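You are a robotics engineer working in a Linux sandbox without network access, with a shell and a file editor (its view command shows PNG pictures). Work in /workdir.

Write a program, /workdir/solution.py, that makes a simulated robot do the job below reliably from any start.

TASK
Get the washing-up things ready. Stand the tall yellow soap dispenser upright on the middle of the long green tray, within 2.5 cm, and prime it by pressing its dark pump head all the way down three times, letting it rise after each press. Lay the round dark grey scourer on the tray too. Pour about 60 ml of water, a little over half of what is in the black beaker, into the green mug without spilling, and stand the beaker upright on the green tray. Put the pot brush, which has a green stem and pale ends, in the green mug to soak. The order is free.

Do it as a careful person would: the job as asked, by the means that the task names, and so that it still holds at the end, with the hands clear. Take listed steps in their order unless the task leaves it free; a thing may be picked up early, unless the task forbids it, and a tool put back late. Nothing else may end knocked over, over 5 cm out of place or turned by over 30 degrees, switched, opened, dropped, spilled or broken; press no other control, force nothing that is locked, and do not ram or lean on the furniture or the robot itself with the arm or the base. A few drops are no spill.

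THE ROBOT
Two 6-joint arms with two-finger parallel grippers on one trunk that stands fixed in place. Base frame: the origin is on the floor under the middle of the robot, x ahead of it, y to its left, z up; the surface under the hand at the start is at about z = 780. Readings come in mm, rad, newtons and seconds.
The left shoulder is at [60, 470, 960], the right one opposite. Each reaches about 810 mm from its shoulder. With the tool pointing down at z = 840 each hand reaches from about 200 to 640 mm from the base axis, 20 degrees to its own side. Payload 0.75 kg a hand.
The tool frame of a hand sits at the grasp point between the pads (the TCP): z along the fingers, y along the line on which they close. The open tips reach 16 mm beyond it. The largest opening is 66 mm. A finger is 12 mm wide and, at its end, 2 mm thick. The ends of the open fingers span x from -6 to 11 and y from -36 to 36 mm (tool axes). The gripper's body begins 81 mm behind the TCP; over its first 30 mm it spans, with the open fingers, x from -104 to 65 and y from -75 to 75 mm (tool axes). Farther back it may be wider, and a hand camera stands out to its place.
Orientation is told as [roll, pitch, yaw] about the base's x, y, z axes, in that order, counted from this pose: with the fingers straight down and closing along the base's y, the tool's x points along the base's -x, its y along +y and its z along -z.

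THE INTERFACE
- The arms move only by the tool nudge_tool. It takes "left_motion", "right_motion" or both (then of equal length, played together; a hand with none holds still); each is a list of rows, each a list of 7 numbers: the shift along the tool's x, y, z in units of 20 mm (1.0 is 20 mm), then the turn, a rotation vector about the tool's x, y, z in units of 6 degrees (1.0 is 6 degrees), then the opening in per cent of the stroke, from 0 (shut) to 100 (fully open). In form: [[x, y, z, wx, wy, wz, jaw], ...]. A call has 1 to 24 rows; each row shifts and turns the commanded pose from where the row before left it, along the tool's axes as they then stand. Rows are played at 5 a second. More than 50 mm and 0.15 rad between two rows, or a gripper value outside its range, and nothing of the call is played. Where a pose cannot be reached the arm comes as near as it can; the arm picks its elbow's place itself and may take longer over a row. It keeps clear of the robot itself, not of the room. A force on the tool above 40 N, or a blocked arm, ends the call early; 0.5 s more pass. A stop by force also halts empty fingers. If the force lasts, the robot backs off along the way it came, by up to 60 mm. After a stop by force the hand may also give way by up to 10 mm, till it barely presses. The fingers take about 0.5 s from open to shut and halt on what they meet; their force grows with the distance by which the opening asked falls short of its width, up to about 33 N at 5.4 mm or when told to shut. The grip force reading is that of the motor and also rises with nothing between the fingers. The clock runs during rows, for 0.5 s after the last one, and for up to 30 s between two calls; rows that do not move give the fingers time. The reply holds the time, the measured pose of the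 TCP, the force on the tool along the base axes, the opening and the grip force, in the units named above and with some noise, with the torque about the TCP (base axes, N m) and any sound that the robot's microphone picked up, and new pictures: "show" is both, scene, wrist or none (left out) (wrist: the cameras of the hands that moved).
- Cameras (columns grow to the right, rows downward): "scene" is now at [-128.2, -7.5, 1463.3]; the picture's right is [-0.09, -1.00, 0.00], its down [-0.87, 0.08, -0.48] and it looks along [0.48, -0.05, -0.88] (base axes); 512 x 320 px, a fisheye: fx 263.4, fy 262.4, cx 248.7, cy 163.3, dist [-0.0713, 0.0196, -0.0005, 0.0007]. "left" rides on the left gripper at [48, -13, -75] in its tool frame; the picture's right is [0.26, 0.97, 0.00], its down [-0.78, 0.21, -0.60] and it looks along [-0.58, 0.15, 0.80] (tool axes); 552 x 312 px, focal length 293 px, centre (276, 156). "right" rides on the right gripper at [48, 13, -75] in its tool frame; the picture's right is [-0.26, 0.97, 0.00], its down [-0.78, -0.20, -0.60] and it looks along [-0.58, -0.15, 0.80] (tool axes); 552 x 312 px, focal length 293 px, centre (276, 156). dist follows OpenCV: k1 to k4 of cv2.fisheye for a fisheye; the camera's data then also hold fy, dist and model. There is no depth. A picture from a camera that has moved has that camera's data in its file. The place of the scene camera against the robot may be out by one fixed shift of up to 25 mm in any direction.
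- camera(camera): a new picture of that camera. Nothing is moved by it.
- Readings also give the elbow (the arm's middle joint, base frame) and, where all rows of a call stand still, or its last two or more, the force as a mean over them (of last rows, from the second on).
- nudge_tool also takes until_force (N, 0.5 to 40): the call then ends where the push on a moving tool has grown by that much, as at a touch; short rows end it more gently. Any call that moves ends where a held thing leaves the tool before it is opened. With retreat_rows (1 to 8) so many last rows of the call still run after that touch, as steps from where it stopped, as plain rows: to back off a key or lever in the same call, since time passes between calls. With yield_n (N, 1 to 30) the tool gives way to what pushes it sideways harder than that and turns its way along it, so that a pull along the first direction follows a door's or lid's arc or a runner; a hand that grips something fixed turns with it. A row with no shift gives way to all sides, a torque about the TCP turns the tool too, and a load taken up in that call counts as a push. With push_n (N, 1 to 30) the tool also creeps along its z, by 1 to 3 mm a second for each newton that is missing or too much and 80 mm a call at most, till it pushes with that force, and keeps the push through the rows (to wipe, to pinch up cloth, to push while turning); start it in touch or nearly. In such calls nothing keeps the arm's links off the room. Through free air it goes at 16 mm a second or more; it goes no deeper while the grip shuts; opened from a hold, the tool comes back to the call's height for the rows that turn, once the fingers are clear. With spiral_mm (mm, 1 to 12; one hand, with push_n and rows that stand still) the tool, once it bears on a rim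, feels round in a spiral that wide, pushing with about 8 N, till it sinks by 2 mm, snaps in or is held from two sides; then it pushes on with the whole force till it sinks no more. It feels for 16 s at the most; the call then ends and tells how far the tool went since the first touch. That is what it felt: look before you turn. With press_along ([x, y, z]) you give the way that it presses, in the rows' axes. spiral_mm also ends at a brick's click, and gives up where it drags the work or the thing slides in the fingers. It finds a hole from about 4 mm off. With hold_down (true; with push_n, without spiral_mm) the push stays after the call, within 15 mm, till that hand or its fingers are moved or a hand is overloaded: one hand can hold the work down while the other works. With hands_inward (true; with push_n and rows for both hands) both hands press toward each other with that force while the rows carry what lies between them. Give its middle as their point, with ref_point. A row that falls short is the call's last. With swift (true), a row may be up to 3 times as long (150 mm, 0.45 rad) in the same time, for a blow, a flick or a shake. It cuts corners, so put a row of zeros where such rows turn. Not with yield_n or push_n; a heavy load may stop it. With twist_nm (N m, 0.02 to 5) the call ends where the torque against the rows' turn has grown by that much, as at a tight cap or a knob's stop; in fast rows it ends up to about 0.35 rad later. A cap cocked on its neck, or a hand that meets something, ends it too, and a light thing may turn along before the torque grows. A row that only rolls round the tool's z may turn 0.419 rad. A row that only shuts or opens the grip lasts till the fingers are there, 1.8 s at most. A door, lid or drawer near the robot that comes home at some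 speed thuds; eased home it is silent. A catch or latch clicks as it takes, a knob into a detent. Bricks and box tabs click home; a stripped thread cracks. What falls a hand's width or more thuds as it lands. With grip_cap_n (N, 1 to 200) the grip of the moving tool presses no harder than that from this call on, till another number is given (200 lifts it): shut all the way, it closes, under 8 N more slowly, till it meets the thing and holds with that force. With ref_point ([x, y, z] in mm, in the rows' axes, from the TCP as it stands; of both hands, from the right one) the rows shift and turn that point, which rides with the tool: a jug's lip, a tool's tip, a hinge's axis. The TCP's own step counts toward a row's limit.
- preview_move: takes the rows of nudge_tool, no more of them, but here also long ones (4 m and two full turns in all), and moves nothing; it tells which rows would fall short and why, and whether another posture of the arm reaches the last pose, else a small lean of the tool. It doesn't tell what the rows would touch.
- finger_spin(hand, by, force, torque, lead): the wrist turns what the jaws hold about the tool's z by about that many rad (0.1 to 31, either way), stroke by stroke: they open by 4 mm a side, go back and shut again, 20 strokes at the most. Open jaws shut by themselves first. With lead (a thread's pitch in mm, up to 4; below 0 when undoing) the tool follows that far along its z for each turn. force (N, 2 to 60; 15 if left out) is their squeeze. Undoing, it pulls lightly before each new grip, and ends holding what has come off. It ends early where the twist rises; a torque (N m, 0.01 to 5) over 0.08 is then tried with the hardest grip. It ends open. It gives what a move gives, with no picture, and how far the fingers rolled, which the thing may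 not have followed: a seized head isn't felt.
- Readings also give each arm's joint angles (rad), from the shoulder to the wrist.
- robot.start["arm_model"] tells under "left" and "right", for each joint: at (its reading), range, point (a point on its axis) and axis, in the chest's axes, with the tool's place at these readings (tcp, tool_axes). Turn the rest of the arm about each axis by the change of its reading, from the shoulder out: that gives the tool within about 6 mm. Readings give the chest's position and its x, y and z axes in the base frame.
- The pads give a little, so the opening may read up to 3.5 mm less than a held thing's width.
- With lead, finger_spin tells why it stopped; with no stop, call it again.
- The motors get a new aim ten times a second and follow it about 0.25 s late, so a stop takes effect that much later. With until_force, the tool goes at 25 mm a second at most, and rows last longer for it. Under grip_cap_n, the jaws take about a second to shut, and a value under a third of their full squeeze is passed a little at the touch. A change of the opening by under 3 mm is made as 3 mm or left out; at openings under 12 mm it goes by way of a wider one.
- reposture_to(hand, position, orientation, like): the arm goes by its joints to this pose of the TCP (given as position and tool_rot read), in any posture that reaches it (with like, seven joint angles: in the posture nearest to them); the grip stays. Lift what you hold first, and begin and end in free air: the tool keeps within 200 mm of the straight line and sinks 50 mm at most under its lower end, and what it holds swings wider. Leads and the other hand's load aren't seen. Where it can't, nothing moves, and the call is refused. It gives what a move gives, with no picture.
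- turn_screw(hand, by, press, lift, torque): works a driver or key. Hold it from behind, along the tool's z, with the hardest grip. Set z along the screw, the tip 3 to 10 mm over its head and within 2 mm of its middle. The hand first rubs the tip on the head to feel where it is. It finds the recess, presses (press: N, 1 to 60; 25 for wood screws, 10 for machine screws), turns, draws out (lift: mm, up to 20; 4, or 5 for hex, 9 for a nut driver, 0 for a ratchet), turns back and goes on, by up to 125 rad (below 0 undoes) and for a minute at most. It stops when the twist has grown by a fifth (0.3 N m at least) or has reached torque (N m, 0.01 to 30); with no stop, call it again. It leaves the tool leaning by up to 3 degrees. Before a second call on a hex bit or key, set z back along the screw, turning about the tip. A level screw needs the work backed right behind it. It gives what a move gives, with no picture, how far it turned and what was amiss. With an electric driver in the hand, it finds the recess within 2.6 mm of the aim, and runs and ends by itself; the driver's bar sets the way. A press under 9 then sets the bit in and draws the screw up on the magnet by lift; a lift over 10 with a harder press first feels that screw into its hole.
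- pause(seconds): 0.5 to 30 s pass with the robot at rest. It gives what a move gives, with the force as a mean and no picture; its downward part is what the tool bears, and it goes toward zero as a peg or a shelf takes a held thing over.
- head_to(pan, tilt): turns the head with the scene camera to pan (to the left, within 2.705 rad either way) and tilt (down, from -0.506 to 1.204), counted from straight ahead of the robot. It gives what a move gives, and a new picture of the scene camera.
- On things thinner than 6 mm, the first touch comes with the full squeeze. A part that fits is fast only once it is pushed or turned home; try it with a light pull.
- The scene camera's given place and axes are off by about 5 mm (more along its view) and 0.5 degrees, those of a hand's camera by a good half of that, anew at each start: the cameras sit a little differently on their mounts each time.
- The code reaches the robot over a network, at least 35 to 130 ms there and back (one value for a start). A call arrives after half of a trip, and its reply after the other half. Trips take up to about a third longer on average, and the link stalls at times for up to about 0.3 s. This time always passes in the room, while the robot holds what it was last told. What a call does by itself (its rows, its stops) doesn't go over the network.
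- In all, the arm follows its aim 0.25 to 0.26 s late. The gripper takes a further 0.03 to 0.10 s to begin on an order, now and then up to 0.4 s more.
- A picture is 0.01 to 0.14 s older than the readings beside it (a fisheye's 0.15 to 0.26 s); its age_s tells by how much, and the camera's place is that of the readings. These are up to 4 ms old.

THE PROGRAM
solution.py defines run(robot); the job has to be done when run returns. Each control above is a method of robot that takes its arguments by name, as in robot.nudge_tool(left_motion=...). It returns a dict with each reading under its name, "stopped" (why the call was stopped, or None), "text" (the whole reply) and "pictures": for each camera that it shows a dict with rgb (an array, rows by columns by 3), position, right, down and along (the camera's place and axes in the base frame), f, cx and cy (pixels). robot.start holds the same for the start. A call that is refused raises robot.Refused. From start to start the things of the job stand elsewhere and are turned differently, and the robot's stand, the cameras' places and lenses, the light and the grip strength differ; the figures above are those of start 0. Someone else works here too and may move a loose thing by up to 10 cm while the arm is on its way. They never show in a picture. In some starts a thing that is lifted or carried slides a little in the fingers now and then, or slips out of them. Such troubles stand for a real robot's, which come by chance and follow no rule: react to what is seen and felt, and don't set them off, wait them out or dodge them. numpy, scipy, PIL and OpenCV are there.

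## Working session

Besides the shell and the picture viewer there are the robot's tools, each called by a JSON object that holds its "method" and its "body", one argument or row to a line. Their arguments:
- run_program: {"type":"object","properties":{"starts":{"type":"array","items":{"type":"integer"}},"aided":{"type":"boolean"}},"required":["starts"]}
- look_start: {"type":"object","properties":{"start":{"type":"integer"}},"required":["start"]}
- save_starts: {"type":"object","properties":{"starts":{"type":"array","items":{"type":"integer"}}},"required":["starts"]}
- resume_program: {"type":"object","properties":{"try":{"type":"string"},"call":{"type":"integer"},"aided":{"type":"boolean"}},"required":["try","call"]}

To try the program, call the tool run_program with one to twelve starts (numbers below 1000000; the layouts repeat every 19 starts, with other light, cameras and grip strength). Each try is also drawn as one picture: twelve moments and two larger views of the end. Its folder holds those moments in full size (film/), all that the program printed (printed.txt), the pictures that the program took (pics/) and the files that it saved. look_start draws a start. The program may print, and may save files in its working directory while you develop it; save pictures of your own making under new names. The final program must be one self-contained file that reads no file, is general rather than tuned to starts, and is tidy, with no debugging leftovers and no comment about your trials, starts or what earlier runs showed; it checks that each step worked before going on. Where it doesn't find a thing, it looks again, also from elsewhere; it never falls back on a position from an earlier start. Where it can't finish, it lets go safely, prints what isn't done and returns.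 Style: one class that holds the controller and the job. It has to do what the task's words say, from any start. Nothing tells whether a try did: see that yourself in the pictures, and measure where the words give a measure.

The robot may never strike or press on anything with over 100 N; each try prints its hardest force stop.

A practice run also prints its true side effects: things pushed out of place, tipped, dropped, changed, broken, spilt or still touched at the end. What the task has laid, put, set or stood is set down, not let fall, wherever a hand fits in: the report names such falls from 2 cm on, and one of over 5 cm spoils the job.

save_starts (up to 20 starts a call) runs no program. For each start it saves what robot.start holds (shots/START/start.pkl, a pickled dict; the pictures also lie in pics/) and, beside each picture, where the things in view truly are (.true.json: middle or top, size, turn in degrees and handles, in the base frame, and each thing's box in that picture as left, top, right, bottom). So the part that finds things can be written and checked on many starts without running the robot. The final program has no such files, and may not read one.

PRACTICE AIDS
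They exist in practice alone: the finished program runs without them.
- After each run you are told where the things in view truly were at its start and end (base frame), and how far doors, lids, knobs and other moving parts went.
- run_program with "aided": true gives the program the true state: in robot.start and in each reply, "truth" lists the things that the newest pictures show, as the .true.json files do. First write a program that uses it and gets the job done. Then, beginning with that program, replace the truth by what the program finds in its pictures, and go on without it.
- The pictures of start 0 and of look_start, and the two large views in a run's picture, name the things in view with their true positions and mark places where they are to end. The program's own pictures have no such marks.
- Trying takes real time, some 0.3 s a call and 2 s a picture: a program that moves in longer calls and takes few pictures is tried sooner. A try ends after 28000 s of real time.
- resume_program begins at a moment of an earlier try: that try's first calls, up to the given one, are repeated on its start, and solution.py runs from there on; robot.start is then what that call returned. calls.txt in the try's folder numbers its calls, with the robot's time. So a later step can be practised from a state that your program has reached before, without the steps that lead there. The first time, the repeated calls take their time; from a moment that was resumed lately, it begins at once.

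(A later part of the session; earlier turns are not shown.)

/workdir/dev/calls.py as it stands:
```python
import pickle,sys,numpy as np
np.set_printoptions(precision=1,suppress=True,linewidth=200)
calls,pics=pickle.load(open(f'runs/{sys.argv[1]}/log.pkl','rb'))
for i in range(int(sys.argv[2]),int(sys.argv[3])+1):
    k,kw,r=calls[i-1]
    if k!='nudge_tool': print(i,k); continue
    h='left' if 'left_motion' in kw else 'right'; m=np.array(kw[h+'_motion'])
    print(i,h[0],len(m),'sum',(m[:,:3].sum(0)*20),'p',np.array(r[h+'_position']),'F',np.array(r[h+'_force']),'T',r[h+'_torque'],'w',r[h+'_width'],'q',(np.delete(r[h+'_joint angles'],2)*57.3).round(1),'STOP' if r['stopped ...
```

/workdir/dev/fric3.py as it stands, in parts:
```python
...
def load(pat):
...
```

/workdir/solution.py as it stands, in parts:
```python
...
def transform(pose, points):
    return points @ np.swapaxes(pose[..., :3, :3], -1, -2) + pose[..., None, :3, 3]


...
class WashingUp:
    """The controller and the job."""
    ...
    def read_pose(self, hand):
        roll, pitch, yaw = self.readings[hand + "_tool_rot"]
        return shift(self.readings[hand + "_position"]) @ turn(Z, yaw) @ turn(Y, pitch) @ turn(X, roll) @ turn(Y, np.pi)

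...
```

{"method": "run_program", "body": {
  "starts": [3,4,5,6,7,8],
  "aided": true
}}

```text
start 3: the program ran to its end; ended at 442 s after 281 calls; force stops 24, the hardest at 40 N; side effects: none; picture: runs/020_start3/film.png
truly, at the start (base frame, mm): soap dispenser middle [565.0, 284.0, 887.0], turned 19.0 degrees; sponge tray middle [630.0, 60.0, 788.0], turned 79.0 degrees; soap pump middle [571.0, 268.0, 1024.0], slid to -0.0 (shut 0.0, open 14.0); steel scourer middle [490.0, -185.0, 793.0], turned -165.0 degrees; beaker middle [348.0, 230.0, 823.0], turned -21.0 degrees; tea mug middle [334.0, 21.0, 828.0], turned 146.0 degrees; pot brush middle [304.0, -181.0, 839.0], turned -110.0 degrees; floor fan vanes middle [12.0, -686.0, 990.0], turned to 0.0 degrees (shut 0.0, open 180.0); small pot middle [400.0, -700.0, 818.0], turned -90.0 degrees
truly, at the end (base frame, mm): soap dispenser middle [628.0, 60.0, 891.0], turned -20.0 degrees; sponge tray middle [629.0, 60.0, 788.0], turned 79.0 degrees; soap pump middle [622.0, 43.0, 1028.0], slid to -0.0 (shut 0.0, open 14.0); steel scourer middle [617.0, -5.0, 797.0], turned 164.0 degrees; beaker middle [650.0, 134.0, 827.0], turned -36.0 degrees; tea mug middle [334.0, 21.0, 828.0], turned 146.0 degrees; pot brush middle [345.0, 15.0, 843.0], turned -108.0 degrees; water jug middle [400.0, 560.0, 845.0], turned -90.0 degrees; floor fan vanes middle [12.0, -686.0, 990.0], turned to 0.0 degrees (shut 0.0, open 180.0); small pot middle [400.0, -700.0, 818.0], turned -90.0 degrees
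truly, parts that move: soap pump slides from 0 (shut) to 14 (open) mm: -0 at the start, -0 to 14 on the way, -0 at the end; floor fan vanes turns from 0 (shut) to 180 (open) degrees: 0 at the start, 0 to 0 on the way, 0 at the end; cartridge lock lever slides from 0 (shut) to 28 (open) mm: 27.7 at the start, 27.7 to 27.7 on the way, 27.7 at the end; table stove knob turns from 0 (shut) to 150 (open) degrees: 0 at the start, 0 to 0 on the way, 0 at the end; cartridge cover turns from 0 (shut) to 115 (open) degrees: -0 at the start, -0 to -0 on the way, -0 at the end; rice cooker lid turns from 0 (shut) to 100 (open) degrees: -0 at the start, -0 to -0 on the way, -0 at the end; rice cooker cook key slides from 0 (shut) to 2 (open) mm: -0 at the start, -0 to -0 on the way, -0 at the end; sesame mill crank turns from 0 (shut) to 360 (open) degrees: -0 at the start, -0 to -0 on the way, -0 at the end
Trying again: the left arm is held up.
Trying again: the left arm is held up.
Trying again: the left arm is held up.
Trying again: the right hand cannot get to the tray.
All is done.
beaL beaker 113.6ml mug 52.2ml bruR disL stop@107:stopped in r stop@108:stopped in r stop@109:stopped in r stop@110:stopped in r stop@111:stopped in r stop@112:stopped in r stop@113:stopped in r stop@114:stopped in r stop@115:stopped in r stop@116:stopped in r stop@117:stopped in r stop@118:stopped in r stop@119:stopped in r stop@120:stopped in r stop@121:stopped in r stop@122:stopped in r stop@123:stopped in r stop@124:stopped in r stop@125:stopped in r stop@126:stopped in r stop@127:stopped in r stop@128:stopped in r stop@129:stopped in r stop@130:stopped in r disL scoR scoR calls 281 t 441 cpu 23

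start 4: the program ran to its end; ended at 389 s after 232 calls; force stops 0; side effects: none; picture: runs/020_start4/film.png
truly, at the start (base frame, mm): soap dispenser middle [534.0, 330.0, 887.0], turned -63.0 degrees; sponge tray middle [635.0, 58.0, 788.0], turned 76.0 degrees; soap pump middle [518.0, 322.0, 1024.0], slid to -0.0 (shut 0.0, open 14.0); steel scourer middle [533.0, -248.0, 793.0], turned -135.0 degrees; beaker middle [376.0, 106.0, 823.0], turned -91.0 degrees; tea mug middle [449.0, -15.0, 828.0], turned -159.0 degrees; pot brush middle [459.0, -135.0, 839.0], turned 164.0 degrees; floor fan vanes middle [12.0, -736.0, 990.0], turned to 0.0 degrees (shut 0.0, open 180.0)
truly, at the end (base frame, mm): soap dispenser middle [637.0, 58.0, 891.0], turned -70.0 degrees; sponge tray middle [635.0, 58.0, 788.0], turned 76.0 degrees; soap pump middle [621.0, 52.0, 1028.0], slid to -0.0 (shut 0.0, open 14.0); steel scourer middle [619.0, -11.0, 797.0], turned -133.0 degrees; beaker middle [659.0, 131.0, 827.0], turned -99.0 degrees; tea mug middle [449.0, -15.0, 828.0], turned -159.0 degrees; pot brush middle [462.0, -6.0, 843.0], turned -155.0 degrees; water jug middle [400.0, 510.0, 845.0], turned -90.0 degrees; floor fan vanes middle [12.0, -736.0, 990.0], turned to 0.0 degrees (shut 0.0, open 180.0)
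truly, parts that move: soap pump slides from 0 (shut) to 14 (open) mm: -0 at the start, -0 to 14 on the way, -0 at the end; floor fan vanes turns from 0 (shut) to 180 (open) degrees: 0 at the start, 0 to 0 on the way, 0 at the end; cartridge lock lever slides from 0 (shut) to 28 (open) mm: 27.7 at the start, 27.7 to 27.7 on the way, 27.7 at the end; table stove knob turns from 0 (shut) to 150 (open) degrees: 0 at the start, 0 to 0 on the way, 0 at the end; rice cooker cook key slides from 0 (shut) to 2 (open) mm: -0 at the start, -0 to -0 on the way, -0 at the end; cartridge cover turns from 0 (shut) to 115 (open) degrees: -0 at the start, -0 to -0 on the way, -0 at the end; rice cooker lid turns from 0 (shut) to 100 (open) degrees: -0 at the start, -0 to -0 on the way, -0 at the end; sesame mill crank turns from 0 (shut) to 360 (open) degrees: -0 at the start, -0 to -0 on the way, -0 at the end
Trying again: the dispenser is no longer where it was.
Trying again: the dispenser is no longer where it was.
Trying again: the dispenser is no longer where it was.
All is done.
beaL beaker 111.6ml mug 63.9ml disL disL disL disL bruR scoR calls 232 t 389 cpu 21

start 5: the program ran to its end; ended at 319 s after 200 calls; force stops 0; side effects: cup black tipped; spilled 106 ml or g; cup black was dropped, not set down; something was spilt; picture: runs/020_start5/film.png
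truly, at the start (base frame, mm): soap dispenser middle [403.0, 175.0, 887.0], turned 6.0 degrees; sponge tray middle [554.0, -5.0, 788.0], turned 95.0 degrees; soap pump middle [405.0, 158.0, 1024.0], slid to -0.0 (shut 0.0, open 14.0); steel scourer middle [486.0, -334.0, 793.0], turned -69.0 degrees; beaker middle [414.0, 62.0, 823.0], turned -56.0 degrees; tea mug middle [292.0, -113.0, 828.0], turned -59.0 degrees; pot brush middle [391.0, -152.0, 839.0], turned -151.0 degrees; water jug middle [350.0, 410.0, 845.0], turned -90.0 degrees; rice measure middle [540.0, 470.0, 815.0], turned -90.0 degrees
truly, at the end (base frame, mm): soap dispenser middle [549.0, -8.0, 891.0], turned 16.0 degrees; sponge tray middle [555.0, -5.0, 788.0], turned 95.0 degrees; soap pump middle [553.0, -25.0, 1028.0], slid to -0.0 (shut 0.0, open 14.0); steel scourer middle [564.0, -74.0, 797.0], turned -61.0 degrees; beaker middle [430.0, 11.0, 808.0], turned 1.0 degrees; tea mug middle [292.0, -113.0, 828.0], turned -59.0 degrees; pot brush middle [283.0, -97.0, 843.0], turned -121.0 degrees; water jug middle [350.0, 410.0, 845.0], turned -90.0 degrees; rice measure middle [540.0, 470.0, 815.0], turned -90.0 degrees
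truly, parts that move: soap pump slides from 0 (shut) to 14 (open) mm: -0 at the start, -0 to 14 on the way, -0 at the end; table stove knob turns from 0 (shut) to 150 (open) degrees: 0 at the start, 0 to 0 on the way, 0 at the end; cartridge lock lever slides from 0 (shut) to 28 (open) mm: 27.7 at the start, 27.7 to 27.7 on the way, 27.7 at the end; cartridge cover turns from 0 (shut) to 115 (open) degrees: -0 at the start, -0 to -0 on the way, -0 at the end; rice cooker cook key slides from 0 (shut) to 2 (open) mm: -0 at the start, -0 to -0 on the way, -0 at the end; rice cooker lid turns from 0 (shut) to 100 (open) degrees: -0 at the start, -0 to -0 on the way, -0 at the end
Trying again: the beaker has slipped from the fingers.
Not done: the beaker is not in its place; the mug holds about 0 ml.
scoR disL beaL beaker 111.8ml stop@90:stopped in r slid:bea@90:133 bruR calls 200 t 318 cpu 20

start 6: the program ran to its end; ended at 423 s after 251 calls; force stops 1, the hardest at 40 N; side effects: cup black tipped; spilled 38 ml or g; something was spilt; picture: runs/020_start6/film.png
truly, at the start (base frame, mm): soap dispenser middle [538.0, 203.0, 887.0], turned 102.0 degrees; sponge tray middle [604.0, -16.0, 788.0], turned -122.0 degrees; soap pump middle [555.0, 207.0, 1024.0], slid to -0.0 (shut 0.0, open 14.0); steel scourer middle [515.0, -206.0, 793.0], turned -158.0 degrees; beaker middle [305.0, 133.0, 823.0], turned -55.0 degrees; tea mug middle [415.0, 42.0, 828.0], turned -74.0 degrees; pot brush middle [403.0, -257.0, 839.0], turned 153.0 degrees
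truly, at the end (base frame, mm): soap dispenser middle [607.0, -26.0, 891.0], turned 98.0 degrees; sponge tray middle [610.0, -24.0, 788.0], turned -125.0 degrees; soap pump middle [624.0, -24.0, 1028.0], slid to -0.0 (shut 0.0, open 14.0); steel scourer middle [568.0, -84.0, 797.0], turned -165.0 degrees; beaker middle [653.0, 68.0, 819.0], turned 6.0 degrees; tea mug middle [416.0, 42.0, 828.0], turned -73.0 degrees; pot brush middle [410.0, 59.0, 843.0], turned -147.0 degrees; water jug middle [400.0, 460.0, 845.0], turned -90.0 degrees
truly, parts that move: soap pump slides from 0 (shut) to 14 (open) mm: -0 at the start, -0 to 14 on the way, -0 at the end; cartridge lock lever slides from 0 (shut) to 28 (open) mm: 27.7 at the start, 27.7 to 27.7 on the way, 27.7 at the end; table stove knob turns from 0 (shut) to 150 (open) degrees: 0 at the start, 0 to 0 on the way, 0 at the end; cartridge cover turns from 0 (shut) to 115 (open) degrees: -0 at the start, -0 to -0 on the way, -0 at the end; rice cooker lid turns from 0 (shut) to 100 (open) degrees: -0 at the start, -0 to -0 on the way, -0 at the end; rice cooker cook key slides from 0 (shut) to 2 (open) mm: -0 at the start, -0 to -0 on the way, -0 at the end; sesame mill crank turns from 0 (shut) to 360 (open) degrees: -0 at the start, -0 to -0 on the way, -0 at the end
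Trying again: the left hand does not get to its goal.
Not done: the beaker is not in its place.
beaL beaker 111.9ml slid:bea@30:12 slid:bea@33:14 mug 48.9ml bruR scoR disL beaL moved:dis@154:9 moved:tra@154:9 moved:bea@154:30 stop@156:stopped in r beaL calls 251 t 423 cpu 23

start 7: the program ran to its end; ended at 537 s after 310 calls; force stops 0; side effects: tea mug tipped; spilled 61 ml or g; tea mug was pushed out of place; pot brush is still touched; something was spilt; picture: runs/020_start7/film.png
truly, at the start (base frame, mm): soap dispenser middle [364.0, 129.0, 887.0], turned 9.0 degrees; sponge tray middle [588.0, -122.0, 788.0], turned -80.0 degrees; soap pump middle [367.0, 112.0, 1024.0], slid to -0.0 (shut 0.0, open 14.0); steel scourer middle [391.0, -460.0, 793.0], turned -166.0 degrees; beaker middle [358.0, -63.0, 823.0], turned -65.0 degrees; tea mug middle [315.0, -167.0, 828.0], turned 166.0 degrees; pot brush middle [321.0, -351.0, 839.0], turned -102.0 degrees; water jug middle [350.0, 310.0, 845.0], turned -90.0 degrees
truly, at the end (base frame, mm): soap dispenser middle [583.0, -119.0, 891.0], turned -20.0 degrees; sponge tray middle [590.0, -120.0, 788.0], turned -80.0 degrees; soap pump middle [577.0, -135.0, 1028.0], slid to -0.0 (shut 0.0, open 14.0); steel scourer middle [603.0, -196.0, 797.0], turned -146.0 degrees; beaker middle [575.0, -48.0, 827.0], turned -80.0 degrees; tea mug middle [295.0, -233.0, 808.0], turned 158.0 degrees; pot brush middle [208.0, -184.0, 822.0], turned -121.0 degrees; water jug middle [350.0, 310.0, 845.0], turned -90.0 degrees
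truly, parts that move: soap pump slides from 0 (shut) to 14 (open) mm: -0 at the start, -0 to -0 on the way, -0 at the end; rice cooker cook key slides from 0 (shut) to 2 (open) mm: -0 at the start, -0 to -0 on the way, -0 at the end; cartridge lock lever slides from 0 (shut) to 28 (open) mm: 27.7 at the start, 27.7 to 27.7 on the way, 27.7 at the end; table stove knob turns from 0 (shut) to 150 (open) degrees: 0 at the start, 0 to 0 on the way, 0 at the end; cartridge cover turns from 0 (shut) to 115 (open) degrees: -0 at the start, -0 to -0 on the way, -0 at the end; rice cooker lid turns from 0 (shut) to 100 (open) degrees: -0 at the start, -0 to -0 on the way, -0 at the end; sesame mill crank turns from 0 (shut) to 360 (open) degrees: -0 at the start, -0 to -0 on the way, -0 at the end
Trying again: the mug is not to be seen.
Trying again: the scourer is no longer where it was.
Trying again: the dispenser is no longer where it was.
Trying again: the dispenser is no longer where it was.
Trying again: the dispenser is no longer where it was.
Trying again: the brush is not between the fingers.
Trying again: the brush is not between the fingers.
Trying again: the brush is not between the fingers.
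Trying again: the brush is not between the fingers.
Trying again: the brush is not between the fingers.
Trying again: the brush is no longer where it was.
Trying again: the brush is no longer where it was.
Not done: the brush is not in its place; the pump has been pressed 0 times.
beaR beaker 113.5ml moved:mug@25:76 beaR beaker 112.2ml mug Noneml bruR moved:mug@96:20 moved:bru@106:61 scoR moved:sco@114:58 scoR disR disR disR disR bruR bruR bruR bruR bruR bruR bruR calls 310 t 537 cpu 38

start 8: the program ran to its end; ended at 392 s after 249 calls; force stops 0; side effects: none; picture: runs/020_start8/film.png
truly, at the start (base frame, mm): soap dispenser middle [418.0, 378.0, 887.0], turned -47.0 degrees; sponge tray middle [628.0, 132.0, 788.0], turned -86.0 degrees; soap pump middle [405.0, 366.0, 1024.0], slid to -0.0 (shut 0.0, open 14.0); steel scourer middle [487.0, -113.0, 793.0], turned -65.0 degrees; beaker middle [385.0, 280.0, 823.0], turned 114.0 degrees; tea mug middle [381.0, 84.0, 828.0], turned -94.0 degrees; pot brush middle [426.0, -223.0, 839.0], turned -56.0 degrees; floor fan vanes middle [12.0, -686.0, 990.0], turned to 0.0 degrees (shut 0.0, open 180.0); small pot middle [400.0, -700.0, 818.0], turned -90.0 degrees
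truly, at the end (base frame, mm): soap dispenser middle [629.0, 136.0, 891.0], turned -62.0 degrees; sponge tray middle [626.0, 132.0, 788.0], turned -85.0 degrees; soap pump middle [614.0, 128.0, 1028.0], slid to -0.0 (shut 0.0, open 14.0); steel scourer middle [616.0, 204.0, 797.0], turned 6.0 degrees; beaker middle [630.0, 57.0, 827.0], turned 91.0 degrees; tea mug middle [381.0, 86.0, 828.0], turned -95.0 degrees; pot brush middle [380.0, 103.0, 843.0], turned 38.0 degrees; water jug middle [400.0, 560.0, 845.0], turned -90.0 degrees; floor fan vanes middle [12.0, -686.0, 990.0], turned to 0.0 degrees (shut 0.0, open 180.0); small pot middle [400.0, -700.0, 818.0], turned -90.0 degrees
truly, parts that move: soap pump slides from 0 (shut) to 14 (open) mm: -0 at the start, -0 to 14 on the way, -0 at the end; floor fan vanes turns from 0 (shut) to 180 (open) degrees: 0 at the start, 0 to 0 on the way, 0 at the end; cartridge lock lever slides from 0 (shut) to 28 (open) mm: 27.7 at the start, 27.7 to 27.7 on the way, 27.7 at the end; table stove knob turns from 0 (shut) to 150 (open) degrees: 0 at the start, 0 to 0 on the way, 0 at the end; cartridge cover turns from 0 (shut) to 115 (open) degrees: -0 at the start, -0 to -0 on the way, -0 at the end; rice cooker cook key slides from 0 (shut) to 2 (open) mm: -0 at the start, -0 to -0 on the way, -0 at the end; rice cooker lid turns from 0 (shut) to 100 (open) degrees: -0 at the start, -0 to -0 on the way, -0 at the end; sesame mill crank turns from 0 (shut) to 360 (open) degrees: -0 at the start, -0 to -0 on the way, -0 at the end
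Trying again: the scourer has slipped from the fingers.
All is done.
beaL beaker 111.6ml mug 60.5ml bruR scoL stop@101:stopped in r slid:sco@101:132 disL scoR scoL calls 249 t 392 cpu 20
```

```bash
cd /workdir; awk '$1>=80 && $1<=93' runs/020_start5/log.txt | cut -c1-170; python dev/calls.py 020_start5 84 91; python - <<'EOF'
import pickle
for r,i in (('020_start5',90),('020_start8',101)):
    calls,pics=pickle.load(open(f'/workdir/runs/{r}/log.pkl','rb'))
    k,kw,rep=calls[i-1]; print(rep['text'][:420]); print([t for t in rep['truth'] if t['name'] in('beaker','steel scourer')])
EOF
```

```text
 80 look left tra 0.98/0.6 dis 0.78/1.0 bea 0.70/0.5 sco!0.68/0.3  | 
 81  glide l 1 at [336. 114. 980.] miss [-2.1 -1.2 -2.3] q [51. 17. 82.  4. 76.  3.] w 66.0
 82 look left tra 0.94/0.4 dis 0.62/0.7 bea 0.74/1.0 sco 0.67/0.7  | 
 82 water beaker 111.8
 82 PICK_UP beaker left cost 0.7 dip 47
 83  glide l 2 at [407. 107. 870.] miss [ 2.  -0.6  1.6] q [ 33.  24. 107.  66.  34. -99.] w 66.0
 84 look scene tra 0.92/0.4 dis 0.86/1.0 mug 0.75/1.0 bea 0.69/0.8 bru 0.91/0.8 sco 0.73/0.8  | 
 85 look left tra 0.90/0.4 bea 0.79/0.6 bru 0.21/0.5  | 
 86  glide l 3 at [407.  87. 847.] miss [0.1 0.1 1.3] q [  36.   28.  104.   69.   32. -101.] w 66.0
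 87  glide l 3 at [411.  64. 822.] miss [1.3 0.6 0.9] q [  38.   34.  100.   70.   30. -101.] w 66.0
 88  jaw l 0 53.4
 89  glide l 5 at [410.  63. 874.] miss [-1.  -0.3 -3. ] q [ 38.  28.  98.  59.  33. -88.] w 53.4
 89 POUR left 111.8
 90   STOP stopped in row 8 (left hand): the held thing left the tool; the commanded pose is now the measured one []
 90   TRUE beaker in hand [  48.    41.1 -117.1] tilt 83.0 w 0.0 z -14.5
 90  glide l 2 at [377. -28. 925.] miss [ 70.3  58.5 -13.5] q [ 45.  36.  74.  53.  52. -83.] w 0.0
 90 SETBACK in pour the beaker has slipped from the fingers
 90 SETBACK in bring the beaker has slipped from the fingers
 90 LET_GO left
 91  jaw l 66.0 66.0
 92  glide l 6 at [388.  16. 983.] miss [-1.7 -0.8 13.6] q [ 40.  27.  78.  51.  58. -83.] w 66.0
84 camera
85 camera
86 l 6 sum [-5.2 -1.6 30.4] p [421.9  89.1 851.5] F [-9.8  7.4  5.3] T [-0.03, 0.18, -0.29] w 66.0 q [  35.7   28.3  104.2   69.4   31.8 -100.7] 
87 l 7 sum [ 1.8 -1.9 34.4] p [425.3  66.5 826.1] F [-10.2   9.2   5.1] T [-0.13, 0.21, -0.26] w 66.0 q [  37.9   33.7   99.8   70.5   29.8 -100.8] 
88 l 3 sum [0. 0. 0.] p [425.7  65.5 826.1] F [-10.4   7.1   4.3] T [0.01, -0.17, 0.27] w 53.4 q [  38.2   33.8   99.7   70.3   29.4 -100.1] 
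89 l 9 sum [-61.9   1.8 -53.8] p [423.7  62.9 879.9] F [  0.5  -1.4 -11.4] T [-0.03, -0.23, 0.23] w 53.4 q [ 38.2  27.6  98.3  59.5  33.4 -87.7] 
90 l 17 sum [-151.   -92.8  108.5] p [388.3 -33.4 934.3] F [ 6.6 -6.2  2.8] T [0.17, 0.16, -0.24] w 0.0 q [ 44.8  35.8  74.2  52.7  52.3 -83.3] STOP
91 l 3 sum [0. 0. 0.] p [388.9 -32.8 933.2] F [ 0.  -0.4 -0.8] T [-0.15, -0.06, 0.2] w 66.0 q [ 44.8  35.8  74.4  52.4  52.1 -83.1] 
t: 144.0
left_position: [388.3, -33.4, 934.3]
left_tool_rot: [-0.017, -0.852, -1.752]
left_force: [6.6, -6.2, 2.8]
left_torque: [0.17, 0.16, -0.24]
left_width: 0.0
left_grasp_force: 17.6
left_joint angles: [0.782, 0.625, 0.0, 1.295, 0.92, 0.913, -1.454]
left_elbow: [218.9, 312.2, 1169.0]
right_position: [289.7, -480.4, 1180.3]
right_tool_rot: [-0.078, -0.031, 0.002]
right_force: [2.1, -0.2, 4.1]
right_torque: [0.02, 
[{'name': 'steel scourer', 'centre': [564.0, -74.0, 797.0], 'size': [55.0, 55.0, 26.0], 'yaw': -61.0, 'tilt': 0, 'foot_top_z': [784.0, 810.0]}, {'name': 'beaker', 'centre': [431.0, 11.0, 808.0], 'size': [64.0, 61.0, 85.0], 'yaw': 1.0, 'tilt': 86, 'foot_top_z': [762.0, 854.0]}]
t: 182.4
left_position: [520.6, -53.2, 914.2]
left_tool_rot: [-0.237, -0.997, -0.149]
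left_force: [1.5, -3.0, -0.7]
left_torque: [0.07, -0.07, -0.09]
left_width: 0.0
left_grasp_force: 20.0
left_joint angles: [0.976, 0.836, 0.0, 1.063, -1.028, 0.541, 1.419]
left_elbow: [206.9, 253.1, 1117.1]
right_position: [291.6, -465.2, 1183.5]
right_tool_rot: [0.04, -0.047, 0.011]
right_force: [-2.2, -0.2, -4.3]
right_torque: [0.0
[{'name': 'steel scourer', 'centre': [576.0, -115.0, 797.0], 'size': [55.0, 55.0, 26.0], 'yaw': -54.0, 'tilt': 12, 'foot_top_z': [776.0, 817.0]}, {'name': 'beaker', 'centre': [631.0, 57.0, 827.0], 'size': [64.0, 61.0, 85.0], 'yaw': 91.0, 'tilt': 0, 'foot_top_z': [784.0, 869.0]}]
```

```bash
cd /workdir && grep -h "TRUE" runs/020_start*/log.txt | cut -c1-120 | head -40; awk '$1>=94 && $1<=103' runs/020_start8/log.txt | cut -c1-170;  awk '$1>=18 && $1<=36' runs/020_start6/log.txt | cut -c1-170
```

```text
 37   TRUE beaker in hand [-3.  -4.7  4.6] tilt 0.2 w 52.9 z 58.5
 90   TRUE beaker in hand [  48.    41.1 -117.1] tilt 83.0 w 0.0 z -14.5
 30   TRUE beaker in hand [-11.   -2.8   4.3] tilt -2.6 w 57.0 z 83.5
 33   TRUE beaker in hand [13.3  2.6 -3.5] tilt 2.6 w 57.0 z 105.5
154   TRUE dispenser loose [ 7. -6.  0.] tilt 0.0 w None z -14.5
154   TRUE tray loose [ 6. -7.  0.] tilt 0.0 w None z 0.0
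154   TRUE scourer loose [ 3. -4.  0.] tilt 0.0 w None z 4.0
154   TRUE beaker loose [ 22. -20.  -1.] tilt 0.0 w None z 3.5
159   TRUE beaker loose [-4.  0.  1.] tilt 0.0 w None z 4.5
 25   TRUE mug loose [-40. -62. -20.] tilt 86.0 w None z -19.5
 32   TRUE beaker in hand [-1.4 -1.4  1.1] tilt 3.6 w 57.4 z 2.5
 96   TRUE mug loose [18. -9.  3.] tilt 85.0 w None z -16.5
 99   TRUE mug loose [ 0.  1. -3.] tilt 86.0 w None z -19.5
101   TRUE mug loose [2. 4. 0.] tilt 86.0 w None z -19.5
106   TRUE brush loose [-45.  30. -28.] tilt 62.0 w None z -17.0
114   TRUE scourer loose [ 49. -31.   0.] tilt 0.0 w None z 0.0
129   TRUE scourer loose [ 3. -1.  1.] tilt 3.0 w None z 1.0
 37   TRUE beaker in hand [-5.2  4.7  1.7] tilt 0.6 w 51.8 z 35.5
101   TRUE scourer in hand [  51.6  -56.1 -107.4] tilt 10.8 w 0.0 z 4.0
153   TRUE scourer loose [1. 3. 0.] tilt 12.0 w None z 4.0
168   TRUE scourer in hand [0.8 0.5 1. ] tilt 4.3 w 53.2 z 2.0
204   TRUE scourer loose [-3.  1.  0.] tilt 0.0 w None z 4.0
 94 look left sco 0.52/0.7  | 
 95  glide l 3 at [451. -98. 819.] miss [-2.  -0.  -1.4] q [ 62.  56.  64. -75.  27. 100.] w 65.8
 96  glide l 1 at [452. -99. 819.] miss [-1.  -0.9 -0.9] q [ 62.  56.  64. -75.  27.  99.] w 65.8
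 97  glide l 1 at [453. -98. 820.] miss [ 0.1  0.1 -0.4] q [ 62.  56.  64. -75.  27.  99.] w 65.8
 98  glide l 3 at [ 477. -112.  803.] miss [-0.9  0.5  0.6] q [ 60.  63.  52. -67.  27.  89.] w 65.8
 99  jaw l 0 53.5
100  glide l 5 at [ 479. -112.  863.] miss [ 1.  -0.3  4.9] q [ 60.  57.  54. -60.  29.  81.] w 53.5
100 PUT_DOWN left
101   STOP stopped in row 6 (left hand): the held thing left the tool; the commanded pose is now the measured one []
101   TRUE scourer in hand [  51.6  -56.1 -107.4] tilt 10.8 w 0.0 z 4.0
101  glide l 2 at [515. -58. 915.] miss [ -96.1 -265.2   52.2] q [ 56.  48.  61. -59.  31.  81.] w 0.0
101 SETBACK in put_down the scourer has slipped from the fingers
101 SETBACK in bring the scourer has slipped from the fingers
101 LET_GO left
102  jaw l 66.0 65.8
103  glide l 6 at [465. -37. 970.] miss [ 0.3 -1.2 22. ] q [ 59.  34.  77. -66.  32.  91.] w 65.8
 18  glide l 2 at [255. 140. 861.] miss [-1.6 -1.  -0.6] q [ 84.  16. 127. -75.  49. 131.] w 66.1
 19 look scene tra 0.97/1.0 dis 0.96/1.0 mug 0.77/1.0 bru 0.90/1.0 sco 0.93/1.0  | 
 20 look left dis 0.90/0.6 mug 0.77/0.3 bea 0.68/0.6  | 
 21  glide l 3 at [280. 135. 845.] miss [ 1.  -0.7  0.3] q [ 79.  19. 127. -80.  46. 134.] w 66.1
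 22  glide l 3 at [306. 133. 823.] miss [ 0.6 -0.   0.8] q [ 75.  24. 125. -86.  43. 137.] w 66.1
 23  jaw l 0 54.6
 24  glide l 5 at [306. 134. 876.] miss [-0.1  1.3 -2.3] q [ 75.  15. 124. -77.  45. 124.] w 57.0
 24 POUR left 111.9
 25  glide l 2 at [382.  54. 942.] miss [-0.9 -0.1  2.1] q [ 71.  29.  85. -58.  65. 102.] w 57.0
 25 CONFIRM mug left
 26 look scene tra 0.98/0.4 dis 0.96/0.5 bru 0.87/1.0 sco 0.95/1.0  | bea[ 0.4 -2.1]
 27  glide r 1 at [ 409. -117. 1060.] miss [-0.4  0.1 -0.4] q [ 44.  27.  53.   5.  96. -58.] w 66.1
 28 look right tra 0.86/0.6 dis 0.96/0.5 mug 0.38/0.7  | bea[ 2.2 -1.6]
 29  glide r 1 at [ 290. -470. 1181.] miss [ 0.  -0.3  0.9] q [  1. -18.  85.  -3. 115.  -1.] w 66.1
 30   TRUE beaker in hand [-11.   -2.8   4.3] tilt -2.6 w 57.0 z 83.5
 30  glide l 10 at [362.  50. 925.] miss [-0.7  1.4 -4.6] q [ 62.  30.  74. -21.  69.  75.] w 57.0
 31  glide l 1 at [363.  49. 929.] miss [ 0.3 -0.2 -0.7] q [ 62.  30.  73. -20.  69.  74.] w 57.0
 33   TRUE beaker in hand [13.3  2.6 -3.5] tilt 2.6 w 57.0 z 105.5
 33  glide l 8 at [379.  52. 952.] miss [-1.6 -0.4 -0.1] q [ 70.  29.  83. -57.  66. 100.] w 57.0
 33 PUT_DOWN left
 34  glide l 2 at [643.  54. 882.] miss [-0.6  0.7 -1.2] q [ 43.  58.  44. -40.  37.  50.] w 57.0
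 34 CONFIRM tray left
 35 look scene tra 0.97/0.7 dis 0.87/0.3 mug 0.75/1.0 bru 0.87/1.0 sco 0.95/1.0  | bea[1.  0.5]
 36  glide l 3 at [646.  54. 859.] miss [2.2 0.1 3. ] q [ 43.  59.  45. -43.  34.  53.] w 57.0
```

```bash
cd /workdir && cat > dev/held.py <<'EOF'
import pickle,sys,glob,numpy as np
exec(open('/workdir/solution.py').read().split('# ---- development')[0])
np.set_printoptions(precision=1,suppress=True,linewidth=200)
TN={'soap dispenser':'dis','beaker':'bea','pot brush':'bru','steel scourer':'sco'}
# per hold: offset of the true centre in the read tool frame, call by call
for r in sys.argv[1:]:
    calls,pics=pickle.load(open(f'{r}/log.pkl','rb')); w=WashingUp(SimpleNamespace(start=calls[0][2])); cur={}
    for i,(k,kw,rep) in enumerate(calls,1):
        if 'left_position' not in rep or k!='nudge_tool': continue
        h='left' if 'left_motion' in kw else 'right'; w.readings=rep; jaw=kw[h+'_motion'][-1][6]
        T={TN[t['name']]:t for t in rep.get('truth',[]) if t['name'] in TN}
        P=w.read_pose(h)
        if jaw==0 and h not in cur and rep[h+'_width']>8 and T:
            n=min(T,key=lambda n:np.linalg.norm(np.array(T[n]['centre'][:2])-P[:2,3])); o=transform(np.linalg.inv(P),np.array([T[n]['centre']],float))[0]
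            cur[h]=dict(n=n,i=i,t=rep['t'],o=o,w=rep[h+'_width'],f=rep[h+'_grasp_force'],ev=[])
        elif h in cur:
            c=cur[h]
            if jaw>0:
                print(r[-8:],c['n'],h[0],'calls',c['i'],i,'t %.0f+%.0f'%(c['t'],rep['t']-c['t']),'F',c['f'],*c['ev']); del cur[h]; continue
            if c['n'] not in T: continue
            o=transform(np.linalg.inv(P),np.array([T[c['n']]['centre']],float))[0]
            if np.linalg.norm(o-c['o'])>4 or abs(rep[h+'_width']-c['w'])>.7:
                c['ev'].append(f"| @{i} +{rep['t']-c['t']:.0f}s d{P[:3,:3]@(o-c['o'])} w {c['w']}>{rep[h+'_width']} tilt {T[c['n']]['tilt']}"); c['o']=o; c['w']=rep[h+'_width']
EOF
python dev/held.py runs/017_start0 runs/018_start? runs/020_start? | cut -c1-260
```

```text
7_start0 sco r calls 22 38 t 39+18 F 32.8 | @24 +5s d[ 1.8 -4.2 -4.5] w 53.0>53.0 tilt 1
7_start0 dis l calls 57 76 t 90+22 F 33.3 | @59 +6s d[ 2.9  3.1 -1.6] w 22.0>22.0 tilt 1
7_start0 bea l calls 91 118 t 140+40 F 33.2 | @93 +6s d[ 4.5 -2.2 -4.3] w 54.6>54.6 tilt 0 | @95 +9s d[ 4.6 -3.4  3.6] w 54.6>54.6 tilt 32 | @101 +20s d[-5.2  1.2 -3.4] w 54.6>54.2 tilt 1 | @103 +27s d[-5.6 -3.2  3.8] w 54.2>54.2 tilt 1
7_start0 bru r calls 136 152 t 216+20 F 33.3 | @141 +11s d[ 3.7 -1.9 -0.2] w 14.9>14.9 tilt 1
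8_start1 bea l calls 22 49 t 41+46 F 32.6 | @24 +7s d[-2.5 10.1  1. ] w 54.2>54.2 tilt 1 | @29 +19s d[-2.3  7.6 -6.6] w 54.2>54.2 tilt 32 | @32 +27s d[-0.5 -8.5  6.2] w 54.2>54.1 tilt 0 | @34 +34s d[ 1.3 -5.6 -3.5] w 54.1>54.1 tilt 0
8_start1 dis l calls 69 88 t 127+23 F 33.0 | @71 +6s d[ 5.3  6.6 -2.3] w 22.9>22.9 tilt 1 | @76 +13s d[-2.4 -3.  -1.8] w 22.9>22.3 tilt 1
8_start1 bru r calls 104 123 t 178+24 F 32.4 | @106 +6s d[-0.1  4.1 -5.5] w 14.9>14.8 tilt 0
8_start1 sco r calls 148 164 t 251+19 F 32.4 | @149 +2s d[1.5 0.9 0.3] w 53.0>52.3 tilt 9 | @150 +6s d[1.8 1.9 7.9] w 52.3>52.3 tilt 9
8_start2 sco r calls 41 59 t 65+20 F 26.3
8_start2 dis l calls 77 93 t 118+18 F 27.1
8_start2 bea l calls 108 131 t 164+36 F 27.2 | @110 +7s d[-0.9  7.4 -1.6] w 54.6>54.6 tilt 0 | @112 +10s d[ 1.5  5.2 -5.3] w 54.6>54.6 tilt 32 | @115 +18s d[ 0.2 -2.6  6.5] w 54.6>54.3 tilt 1 | @116 +22s d[ 2.4 -3.1 -2.9] w 54.3>54.3 tilt 0
8_start2 bru r calls 150 170 t 236+24 F 26.7 | @167 +20s d[-4.8 -0.6 -0.5] w 15.1>15.1 tilt 4
8_start3 bea l calls 23 53 t 42+50 F 33.2 | @25 +7s d[-3.7  5.4 -6.5] w 54.7>54.7 tilt 0 | @30 +18s d[-2.7 -0.   3.9] w 54.7>54.7 tilt 31 | @36 +30s d[ 4.  -0.2 -2. ] w 54.7>54.6 tilt 0 | @37 +33s d[-3.2  1.4 -3. ] w 54.6>54.6 tilt 1
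8_start3 dis l calls 73 91 t 132+22 F 33.3 | @82 +15s d[ 2.5  3.1 -1.3] w 23.0>22.9 tilt 1
8_start3 bru r calls 107 123 t 181+22 F 32.3
8_start3 dis r calls 265 266 t 472+1 F 0.2
8_start4 bea l calls 22 44 t 41+32 F 32.5 | @24 +6s d[ 4.9 -4.4  1.6] w 54.4>54.4 tilt 1 | @29 +19s d[-3.6  0.3  1.8] w 54.4>54.4 tilt 0
8_start4 bea l calls 58 84 t 101+36 F 33.0
8_start4 bea l calls 101 123 t 169+32 F 32.3 | @103 +6s d[ 1.4  2.8 -3.3] w 53.3>53.3 tilt 1 | @108 +19s d[-2.5 -2.   3.7] w 53.3>53.3 tilt 1
8_start4 bea l calls 140 163 t 233+35 F 32.8
8_start4 bea l calls 178 201 t 298+32 F 32.7
8_start4 bea l calls 215 241 t 358+36 F 33.3 | @217 +6s d[ 1.5  2.8 -2.8] w 54.0>54.0 tilt 1 | @222 +18s d[-3.1 -1.9  2.7] w 54.0>54.0 tilt 1
8_start4 bea l calls 256 278 t 424+33 F 32.7
8_start4 bea l calls 293 315 t 487+32 F 32.9 | @295 +7s d[-8.6  0.8 -1.1] w 54.4>51.8 tilt 4 | @300 +19s d[-3.6 -0.8  4.1] w 51.8>51.1 tilt 5
8_start4 bea l calls 330 352 t 550+33 F 32.8 | @332 +7s d[ 1.8  3.  -2.5] w 54.0>54.0 tilt 0 | @337 +20s d[-2.3 -2.3  3.4] w 54.0>54.0 tilt 0
8_start4 bea l calls 366 389 t 611+34 F 33.6 | @373 +20s d[-2.1  1.4  1.3] w 53.6>52.9 tilt 2
8_start4 bea l calls 404 430 t 676+37 F 32.8
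8_start4 bea l calls 446 470 t 743+36 F 33.6
8_start4 bea l calls 485 508 t 809+34 F 33.2
8_start4 bea l calls 523 548 t 873+36 F 32.8
8_start4 bea l calls 566 594 t 942+47 F 32.9 | @580 +34s d[0.9 3.4 2.5] w 53.6>53.3 tilt 0
8_start4 dis l calls 615 636 t 1033+24 F 33.0
8_start5 sco r calls 25 42 t 42+20 F 23.1
8_start5 dis l calls 59 75 t 94+20 F 23.4
8_start5 bea l calls 89 108 t 140+36 F 23.4 | @90 +3s d[  0.5   4.5 -25. ] w 54.0>56.4 tilt 6 | @91 +7s d[ 7.8  3.7 -4.7] w 56.4>56.4 tilt 3 | @93 +10s d[ 1.  -2.7  3.9] w 56.4>56.4 tilt 31 | @96 +18s d[-1.6  1.9 -3.8] w 56.4>56.4 tilt 3 | @98 +26s d[-0.1 -7.6
8_start5 bea l calls 124 150 t 207+44 F 22.9 | @126 +6s d[ 5.7  3.4 -3.4] w 53.1>53.1 tilt 1 | @129 +14s d[ 2.9 -2.2  7.2] w 53.1>53.1 tilt 48 | @134 +24s d[-4.6  2.  -4.6] w 53.1>52.8 tilt 1 | @135 +28s d[-1.  -3.6  1.4] w 52.8>52.8 tilt 1 | @136 +32s d[-1.7 
8_start5 bru r calls 167 182 t 284+20 F 23.0 | @169 +6s d[-6.8  1.2  0.4] w 15.0>15.0 tilt 1 | @172 +11s d[ 2.4 -1.8 -5.3] w 15.0>15.0 tilt 0
8_start6 bea l calls 21 51 t 43+49 F 33.2 | @23 +6s d[-1.5 -3.4 -6.5] w 56.0>56.0 tilt 0 | @28 +18s d[ 0.4 -4.6  5.1] w 56.0>56.0 tilt 32 | @31 +27s d[ 2.   4.5 -3.9] w 56.0>55.6 tilt 1 | @32 +31s d[-3.5  2.1 -2. ] w 55.6>55.6 tilt 0
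8_start6 bru r calls 72 89 t 135+24 F 33.6 | @74 +6s d[-2.7  4.5  0.3] w 15.0>14.7 tilt 2 | @75 +9s d[ 0.1  3.6 -2.3] w 14.7>14.7 tilt 0
8_start6 sco r calls 106 123 t 187+19 F 33.0
8_start6 dis l calls 138 186 t 236+71 F 32.8 | @145 +13s d[-1.4 -1.1 -3.6] w 22.4>21.7 tilt 1 | @152 +24s d[ 4.6 -5.6  2.3] w 21.7>21.7 tilt 3 | @166 +47s d[ 1.6 -2.9  2.3] w 21.7>21.7 tilt 4 | @171 +57s d[-4.   9.  -6.1] w 21.7>21.7 tilt 4
0_start3 bea l calls 26 52 t 42+48 F 33.4 | @28 +7s d[-6.8  5.  -5.8] w 53.7>52.9 tilt 2 | @36 +31s d[-3.2  1.6 -2.7] w 52.9>52.9 tilt 0
0_start3 bru r calls 70 87 t 126+22 F 32.9
0_start3 dis l calls 104 139 t 180+56 F 33.1 | @106 +6s d[-5.6  5.  -7.4] w 22.3>21.4 tilt 1 | @108 +11s d[-2.   2.4 -2.6] w 21.4>21.4 tilt 4 | @115 +23s d[-0.   3.9 -3.7] w 21.4>21.4 tilt 3 | @129 +44s d[ 1.3 -0.5  4. ] w 21.4>21.4 tilt 7 | @131 +48s d[ 1.2 -
0_start3 dis l calls 155 170 t 266+16 F 33.2 | @157 +5s d[-4.  -1.1 -5.2] w 22.3>22.3 tilt 1
0_start3 sco r calls 184 201 t 311+18 F 33.6
0_start3 sco r calls 217 235 t 360+21 F 33.5
0_start4 bea l calls 23 49 t 40+46 F 32.9 | @24 +2s d[-1.7 -2.2  0.5] w 54.4>53.6 tilt 1 | @25 +7s d[ 4.7 -3.9  2.3] w 53.6>54.0 tilt 1 | @38 +36s d[-2.9  2.7  0.7] w 54.0>53.6 tilt 2
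0_start4 dis l calls 103 119 t 197+21 F 32.8
0_start4 bru r calls 135 151 t 249+21 F 33.2 | @137 +6s d[ 0.8 -3.7 -4.3] w 14.8>14.8 tilt 0
0_start4 sco r calls 167 185 t 301+28 F 32.6 | @169 +7s d[ 2.  -2.2 -3.5] w 52.9>52.9 tilt 1
0_start5 sco r calls 24 41 t 39+20 F 23.4
0_start5 dis l calls 59 74 t 93+18 F 23.0
0_start5 bea l calls 88 91 t 139+7 F 23.3 | @90 +5s d[  53.4   45.3 -123.5] w 53.4>0.0 tilt 86
0_start5 bru r calls 118 133 t 197+20 F 22.7 | @120 +6s d[-6.   1.8 -0. ] w 15.0>15.0 tilt 0 | @129 +16s d[ 3.4 -2.8  0.1] w 15.0>15.0 tilt 1
0_start6 bea l calls 23 43 t 43+41 F 33.1 | @24 +2s d[ -4.3  -0.1 -26.4] w 54.6>57.0 tilt 2 | @25 +7s d[ 0.2 -3.5 -4.2] w 57.0>57.0 tilt 3 | @30 +20s d[-1.  -5.   4.9] w 57.0>57.0 tilt 30 | @33 +28s d[ 3.1  5.5 -3.2] w 57.0>57.0 tilt 3 | @34 +33s d[-4.9  1.7 -
0_start6 bru r calls 62 79 t 125+24 F 33.2 | @64 +6s d[-2.   4.3  0.8] w 15.0>15.0 tilt 0 | @65 +9s d[-0.4  2.4  3.6] w 15.0>14.7 tilt 0
0_start6 sco r calls 96 111 t 176+17 F 33.1
0_start6 dis l calls 126 142 t 222+21 F 32.6 | @128 +7s d[-5.5 -0.8 -5.2] w 22.0>22.0 tilt 1 | @140 +18s d[2.3 2.6 2.1] w 22.0>22.0 tilt 1
0_start6 bea l calls 172 183 t 300+14 F 32.7 | @173 +2s d[ -0.4  -1.5 -23.6] w 53.9>55.3 tilt 41 | @174 +4s d[-2.2 -0.5  3.6] w 55.3>55.3 tilt 42
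0_start7 bea r calls 23 37 t 39+28 F 32.8 | @24 +3s d[ -3.1  -0.6 -47.4] w 53.5>57.7 tilt 11 | @32 +23s d[-3.3 -2.3  1.1] w 57.7>57.4 tilt 6
0_start7 bea r calls 51 74 t 94+40 F 32.9 | @56 +15s d[ 2.6 -2.6  1.7] w 53.9>53.2 tilt 29 | @58 +22s d[-0.7 -1.   2.2] w 53.2>52.1 tilt 2
0_start7 bru r calls 90 105 t 164+21 F 32.9 | @91 +2s d[-0.   0.  -8.6] w 15.0>14.7 tilt 1 | @92 +6s d[ 4.1 -1.9  0.3] w 14.7>14.7 tilt 1
0_start7 sco r calls 129 147 t 226+23 F 33.1 | @134 +10s d[ 1.4 -3.9 -1.1] w 53.2>53.2 tilt 3
0_start7 dis r calls 196 212 t 352+22 F 33.0
0_start8 bea l calls 25 49 t 43+44 F 24.5 | @27 +7s d[-2.   4.3  0. ] w 54.2>54.2 tilt 1 | @32 +20s d[-1.8  4.  -2.8] w 54.2>54.2 tilt 33 | @34 +27s d[ 0.8 -4.3  3.1] w 54.2>54.2 tilt 0 | @35 +32s d[-8.8  2.2 -4.7] w 54.2>51.8 tilt 0
0_start8 bru r calls 66 82 t 124+23 F 24.8 | @68 +6s d[ 0.2 -7.3 -2.7] w 15.0>15.0 tilt 2 | @69 +10s d[-0.6 -3.2 -5.2] w 15.0>15.0 tilt 1
0_start8 sco l calls 99 102 t 178+6 F 24.8 | @101 +5s d[  51.2  -55.5 -107.3] w 53.5>0.0 tilt 12
0_start8 dis l calls 120 136 t 217+21 F 25.0 | @122 +6s d[ 0.8  2.6 -4.4] w 22.0>21.3 tilt 1
0_start8 sco r calls 153 170 t 267+18 F 25.4
0_start8 sco l calls 185 203 t 311+23 F 24.8 | @192 +14s d[-1.6 -2.8  2.5] w 53.5>53.5 tilt 1
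```

```bash
cd /workdir; awk '$1>=103 && $1<=118' runs/020_start3/log.txt | grep -v STOP | cut -c1-150; python dev/calls.py 020_start3 105 113; awk '$1>=196 && $1<=204' runs/020_start3/log.txt | cut -c1-150; grep -B6 "no longer" runs/020_start4/log.txt | head -9 | cut -c1-150
```

```text
103  glide l 3 at [558. 287. 985.] miss [-1.5  0.7  3.8] q [   8.   20.  119.  133.   53. -150.] w 65.8
104  jaw l 0 22.3
105  glide l 5 at [ 556.  285. 1034.] miss [-1.9 -1.3 -6.1] q [   8.   13.  117.  127.   46. -140.] w 22.3
105 PUT_DOWN left
107  glide l 3 at [ 638.   33. 1030.] miss [ 15.4 -29.2 -13.2] q [  29.   45.   58.  100.   28. -102.] w 21.4
107 DRAW_BACK left
108  glide l 6 at [ 637.   32. 1029.] miss [413.5 -81.4 306.1] q [ 29.  45.  58.  96.  28. -98.] w 21.4
109  glide l 1 at [ 635.   36. 1017.] miss [ 12.8 -26.  -26.9] q [  29.   45.   60.   98.   29. -102.] w 21.4
109 DRAW_BACK left
110  glide l 6 at [ 635.   36. 1017.] miss [412.6 -76.6 293.4] q [  29.   45.   60.   98.   29. -102.] w 21.4
111  glide l 1 at [ 635.   41. 1007.] miss [ 12.2 -21.7 -36.4] q [  29.   45.   61.  100.   30. -103.] w 21.4
111 DRAW_BACK left
112  glide l 6 at [ 635.   40. 1010.] miss [397.1 -93.1 291.9] q [ 29.  45.  60.  96.  30. -99.] w 21.4
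113  glide l 1 at [633.  45. 996.] miss [ 10.7 -17.2 -47.2] q [  28.   45.   63.   98.   30. -102.] w 21.4
113 DRAW_BACK left
114  glide l 6 at [632.  45. 995.] miss [404.  -75.4 274. ] q [ 28.  45.  62.  93.  30. -97.] w 21.4
114 SETBACK in put_down the left arm is held up
114 SETBACK in bring the left arm is held up
114 PUT_DOWN left
115  glide l 2 at [ 596.    4. 1099.] miss [ 95.4 -45.5  58.9] q [ 30.  45.  47.  82.  41. -81.] w 21.4
115 DRAW_BACK left
116  glide l 6 at [ 597.    7. 1092.] miss [559.1  41.3 284.2] q [ 30.  45.  48.  82.  41. -81.] w 21.4
117  glide l 1 at [ 594.    8. 1072.] miss [ 93.7 -41.5  32.5] q [ 30.  45.  51.  83.  42. -84.] w 21.4
117 DRAW_BACK left
118  glide l 6 at [ 593.   10. 1071.] miss [507.2  17.9 289.4] q [ 30.  45.  49.  79.  43. -78.] w 21.4
105 l 9 sum [-80.9  -2.2  -9.9] p [ 557.3  287.9 1024.9] F [  0.5   0.  -17.5] T [-0.27, -0.21, -0.16] w 22.3 q [   7.7   12.7  117.1  127.1   45.7 -139.8] 
106 l 14 sum [-80.9 -87.4 135. ] p [ 587.9  126.8 1114.6] F [-17.6  10.   -6. ] T [-0.21, -0.02, -0.29] w 21.4 q [  24.3   20.5   86.2  108.2   30.2 -111.6] 
107 l 14 sum [47.5 -6.8 66.5] p [ 642.8   35.4 1028.6] F [-17.5  11.   -2.8] T [-0.17, -0.04, -0.25] w 21.4 q [  29.3   45.4   58.5   99.5   28.5 -101.9] STOP
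108 l 13 sum [-137.5  -17.7  -40.9] p [ 641.9   34.2 1028.1] F [ 1.  -0.9 -0.8] T [0.06, -0.09, -0.09] w 21.4 q [ 29.4  45.4  57.9  95.8  28.3 -98.5] STOP
109 l 6 sum [-50.4  -0.7 -47.4] p [ 640.2   38.5 1014.9] F [-18.6  12.2  -1.8] T [-0.24, -0.02, -0.31] w 21.4 q [  29.    45.5   60.    98.5   29.  -101.7] STOP
110 l 13 sum [-136.3  -18.   -42.8] p [ 640.1   38.1 1015.1] F [ 1.   1.5 -0.5] T [-0.07, -0.08, -0.28] w 21.4 q [  29.1   45.5   59.9   97.9   29.  -101.5] STOP
111 l 6 sum [-63.6  -1.1 -45.3] p [ 639.5   42.9 1005.1] F [-18.7  10.9  -2.4] T [-0.19, -0.01, -0.29] w 21.4 q [  28.6   45.5   61.5   99.7   29.7 -103.2] STOP
112 l 13 sum [-135.1  -17.3  -42.2] p [ 639.8   41.9 1008.8] F [-2.3  1.6 -1. ] T [-0.06, -0.01, -0.22] w 21.4 q [ 28.7  45.5  60.3  95.8  29.5 -99.3] STOP
113 l 6 sum [-69.4  -3.8 -44. ] p [638.1  47.3 994.5] F [-18.8  11.8  -1.9] T [-0.24, 0.01, -0.28] w 21.4 q [  28.1   45.5   62.5   97.7   30.4 -101.8] STOP
199  sink [4.4, 5.8, 3.7, 4.2, 3.1, 3.9, 0.8, 0.3, 0.3] drift [  0.6   6.2 -26.2] z -0.0 F [-10.2, -5.4, 16.6]
200 LET_GO right
201  jaw r 63 63.2
202  glide r 6 at [ 427. -249.  836.] miss [-0.6  1.3  0.7] q [  10.   25.  128.  100.   48. -147.] w 63.0
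204  glide r 1 at [ 289. -470. 1176.] miss [-1.5  0.2 -3.9] q [ -0. -20.  88.   1. 112.  -0.] w 63.0
 59  glide l 2 at [ 452.  332. 1065.] miss [-0.3  1.7 -0.4] q [20. 10. 76. -3. 94. -3.] w 65.9
 60 look left dis 0.90/1.0  | sco[-3.4 -2.1]
 60 PICK_UP dispenser left cost 0.0 dip 3
 62  glide l 3 at [477. 319. 987.] miss [1.7 1.1 1.6] q [  39.   11.  135. -129.   66.  147.] w 65.9
 63 look scene tra 0.98/0.6 mug 0.59/1.0 bea 0.44/1.0 bru 0.88/1.0 sco 0.94/1.0  | sco[-3.6 -2.2]
 64 look left   | sco[-3.6 -2.2]
 64 SETBACK in pick_up the dispenser is no longer where it was
 64 SETBACK in bring the dispenser is no longer where it was
--
```

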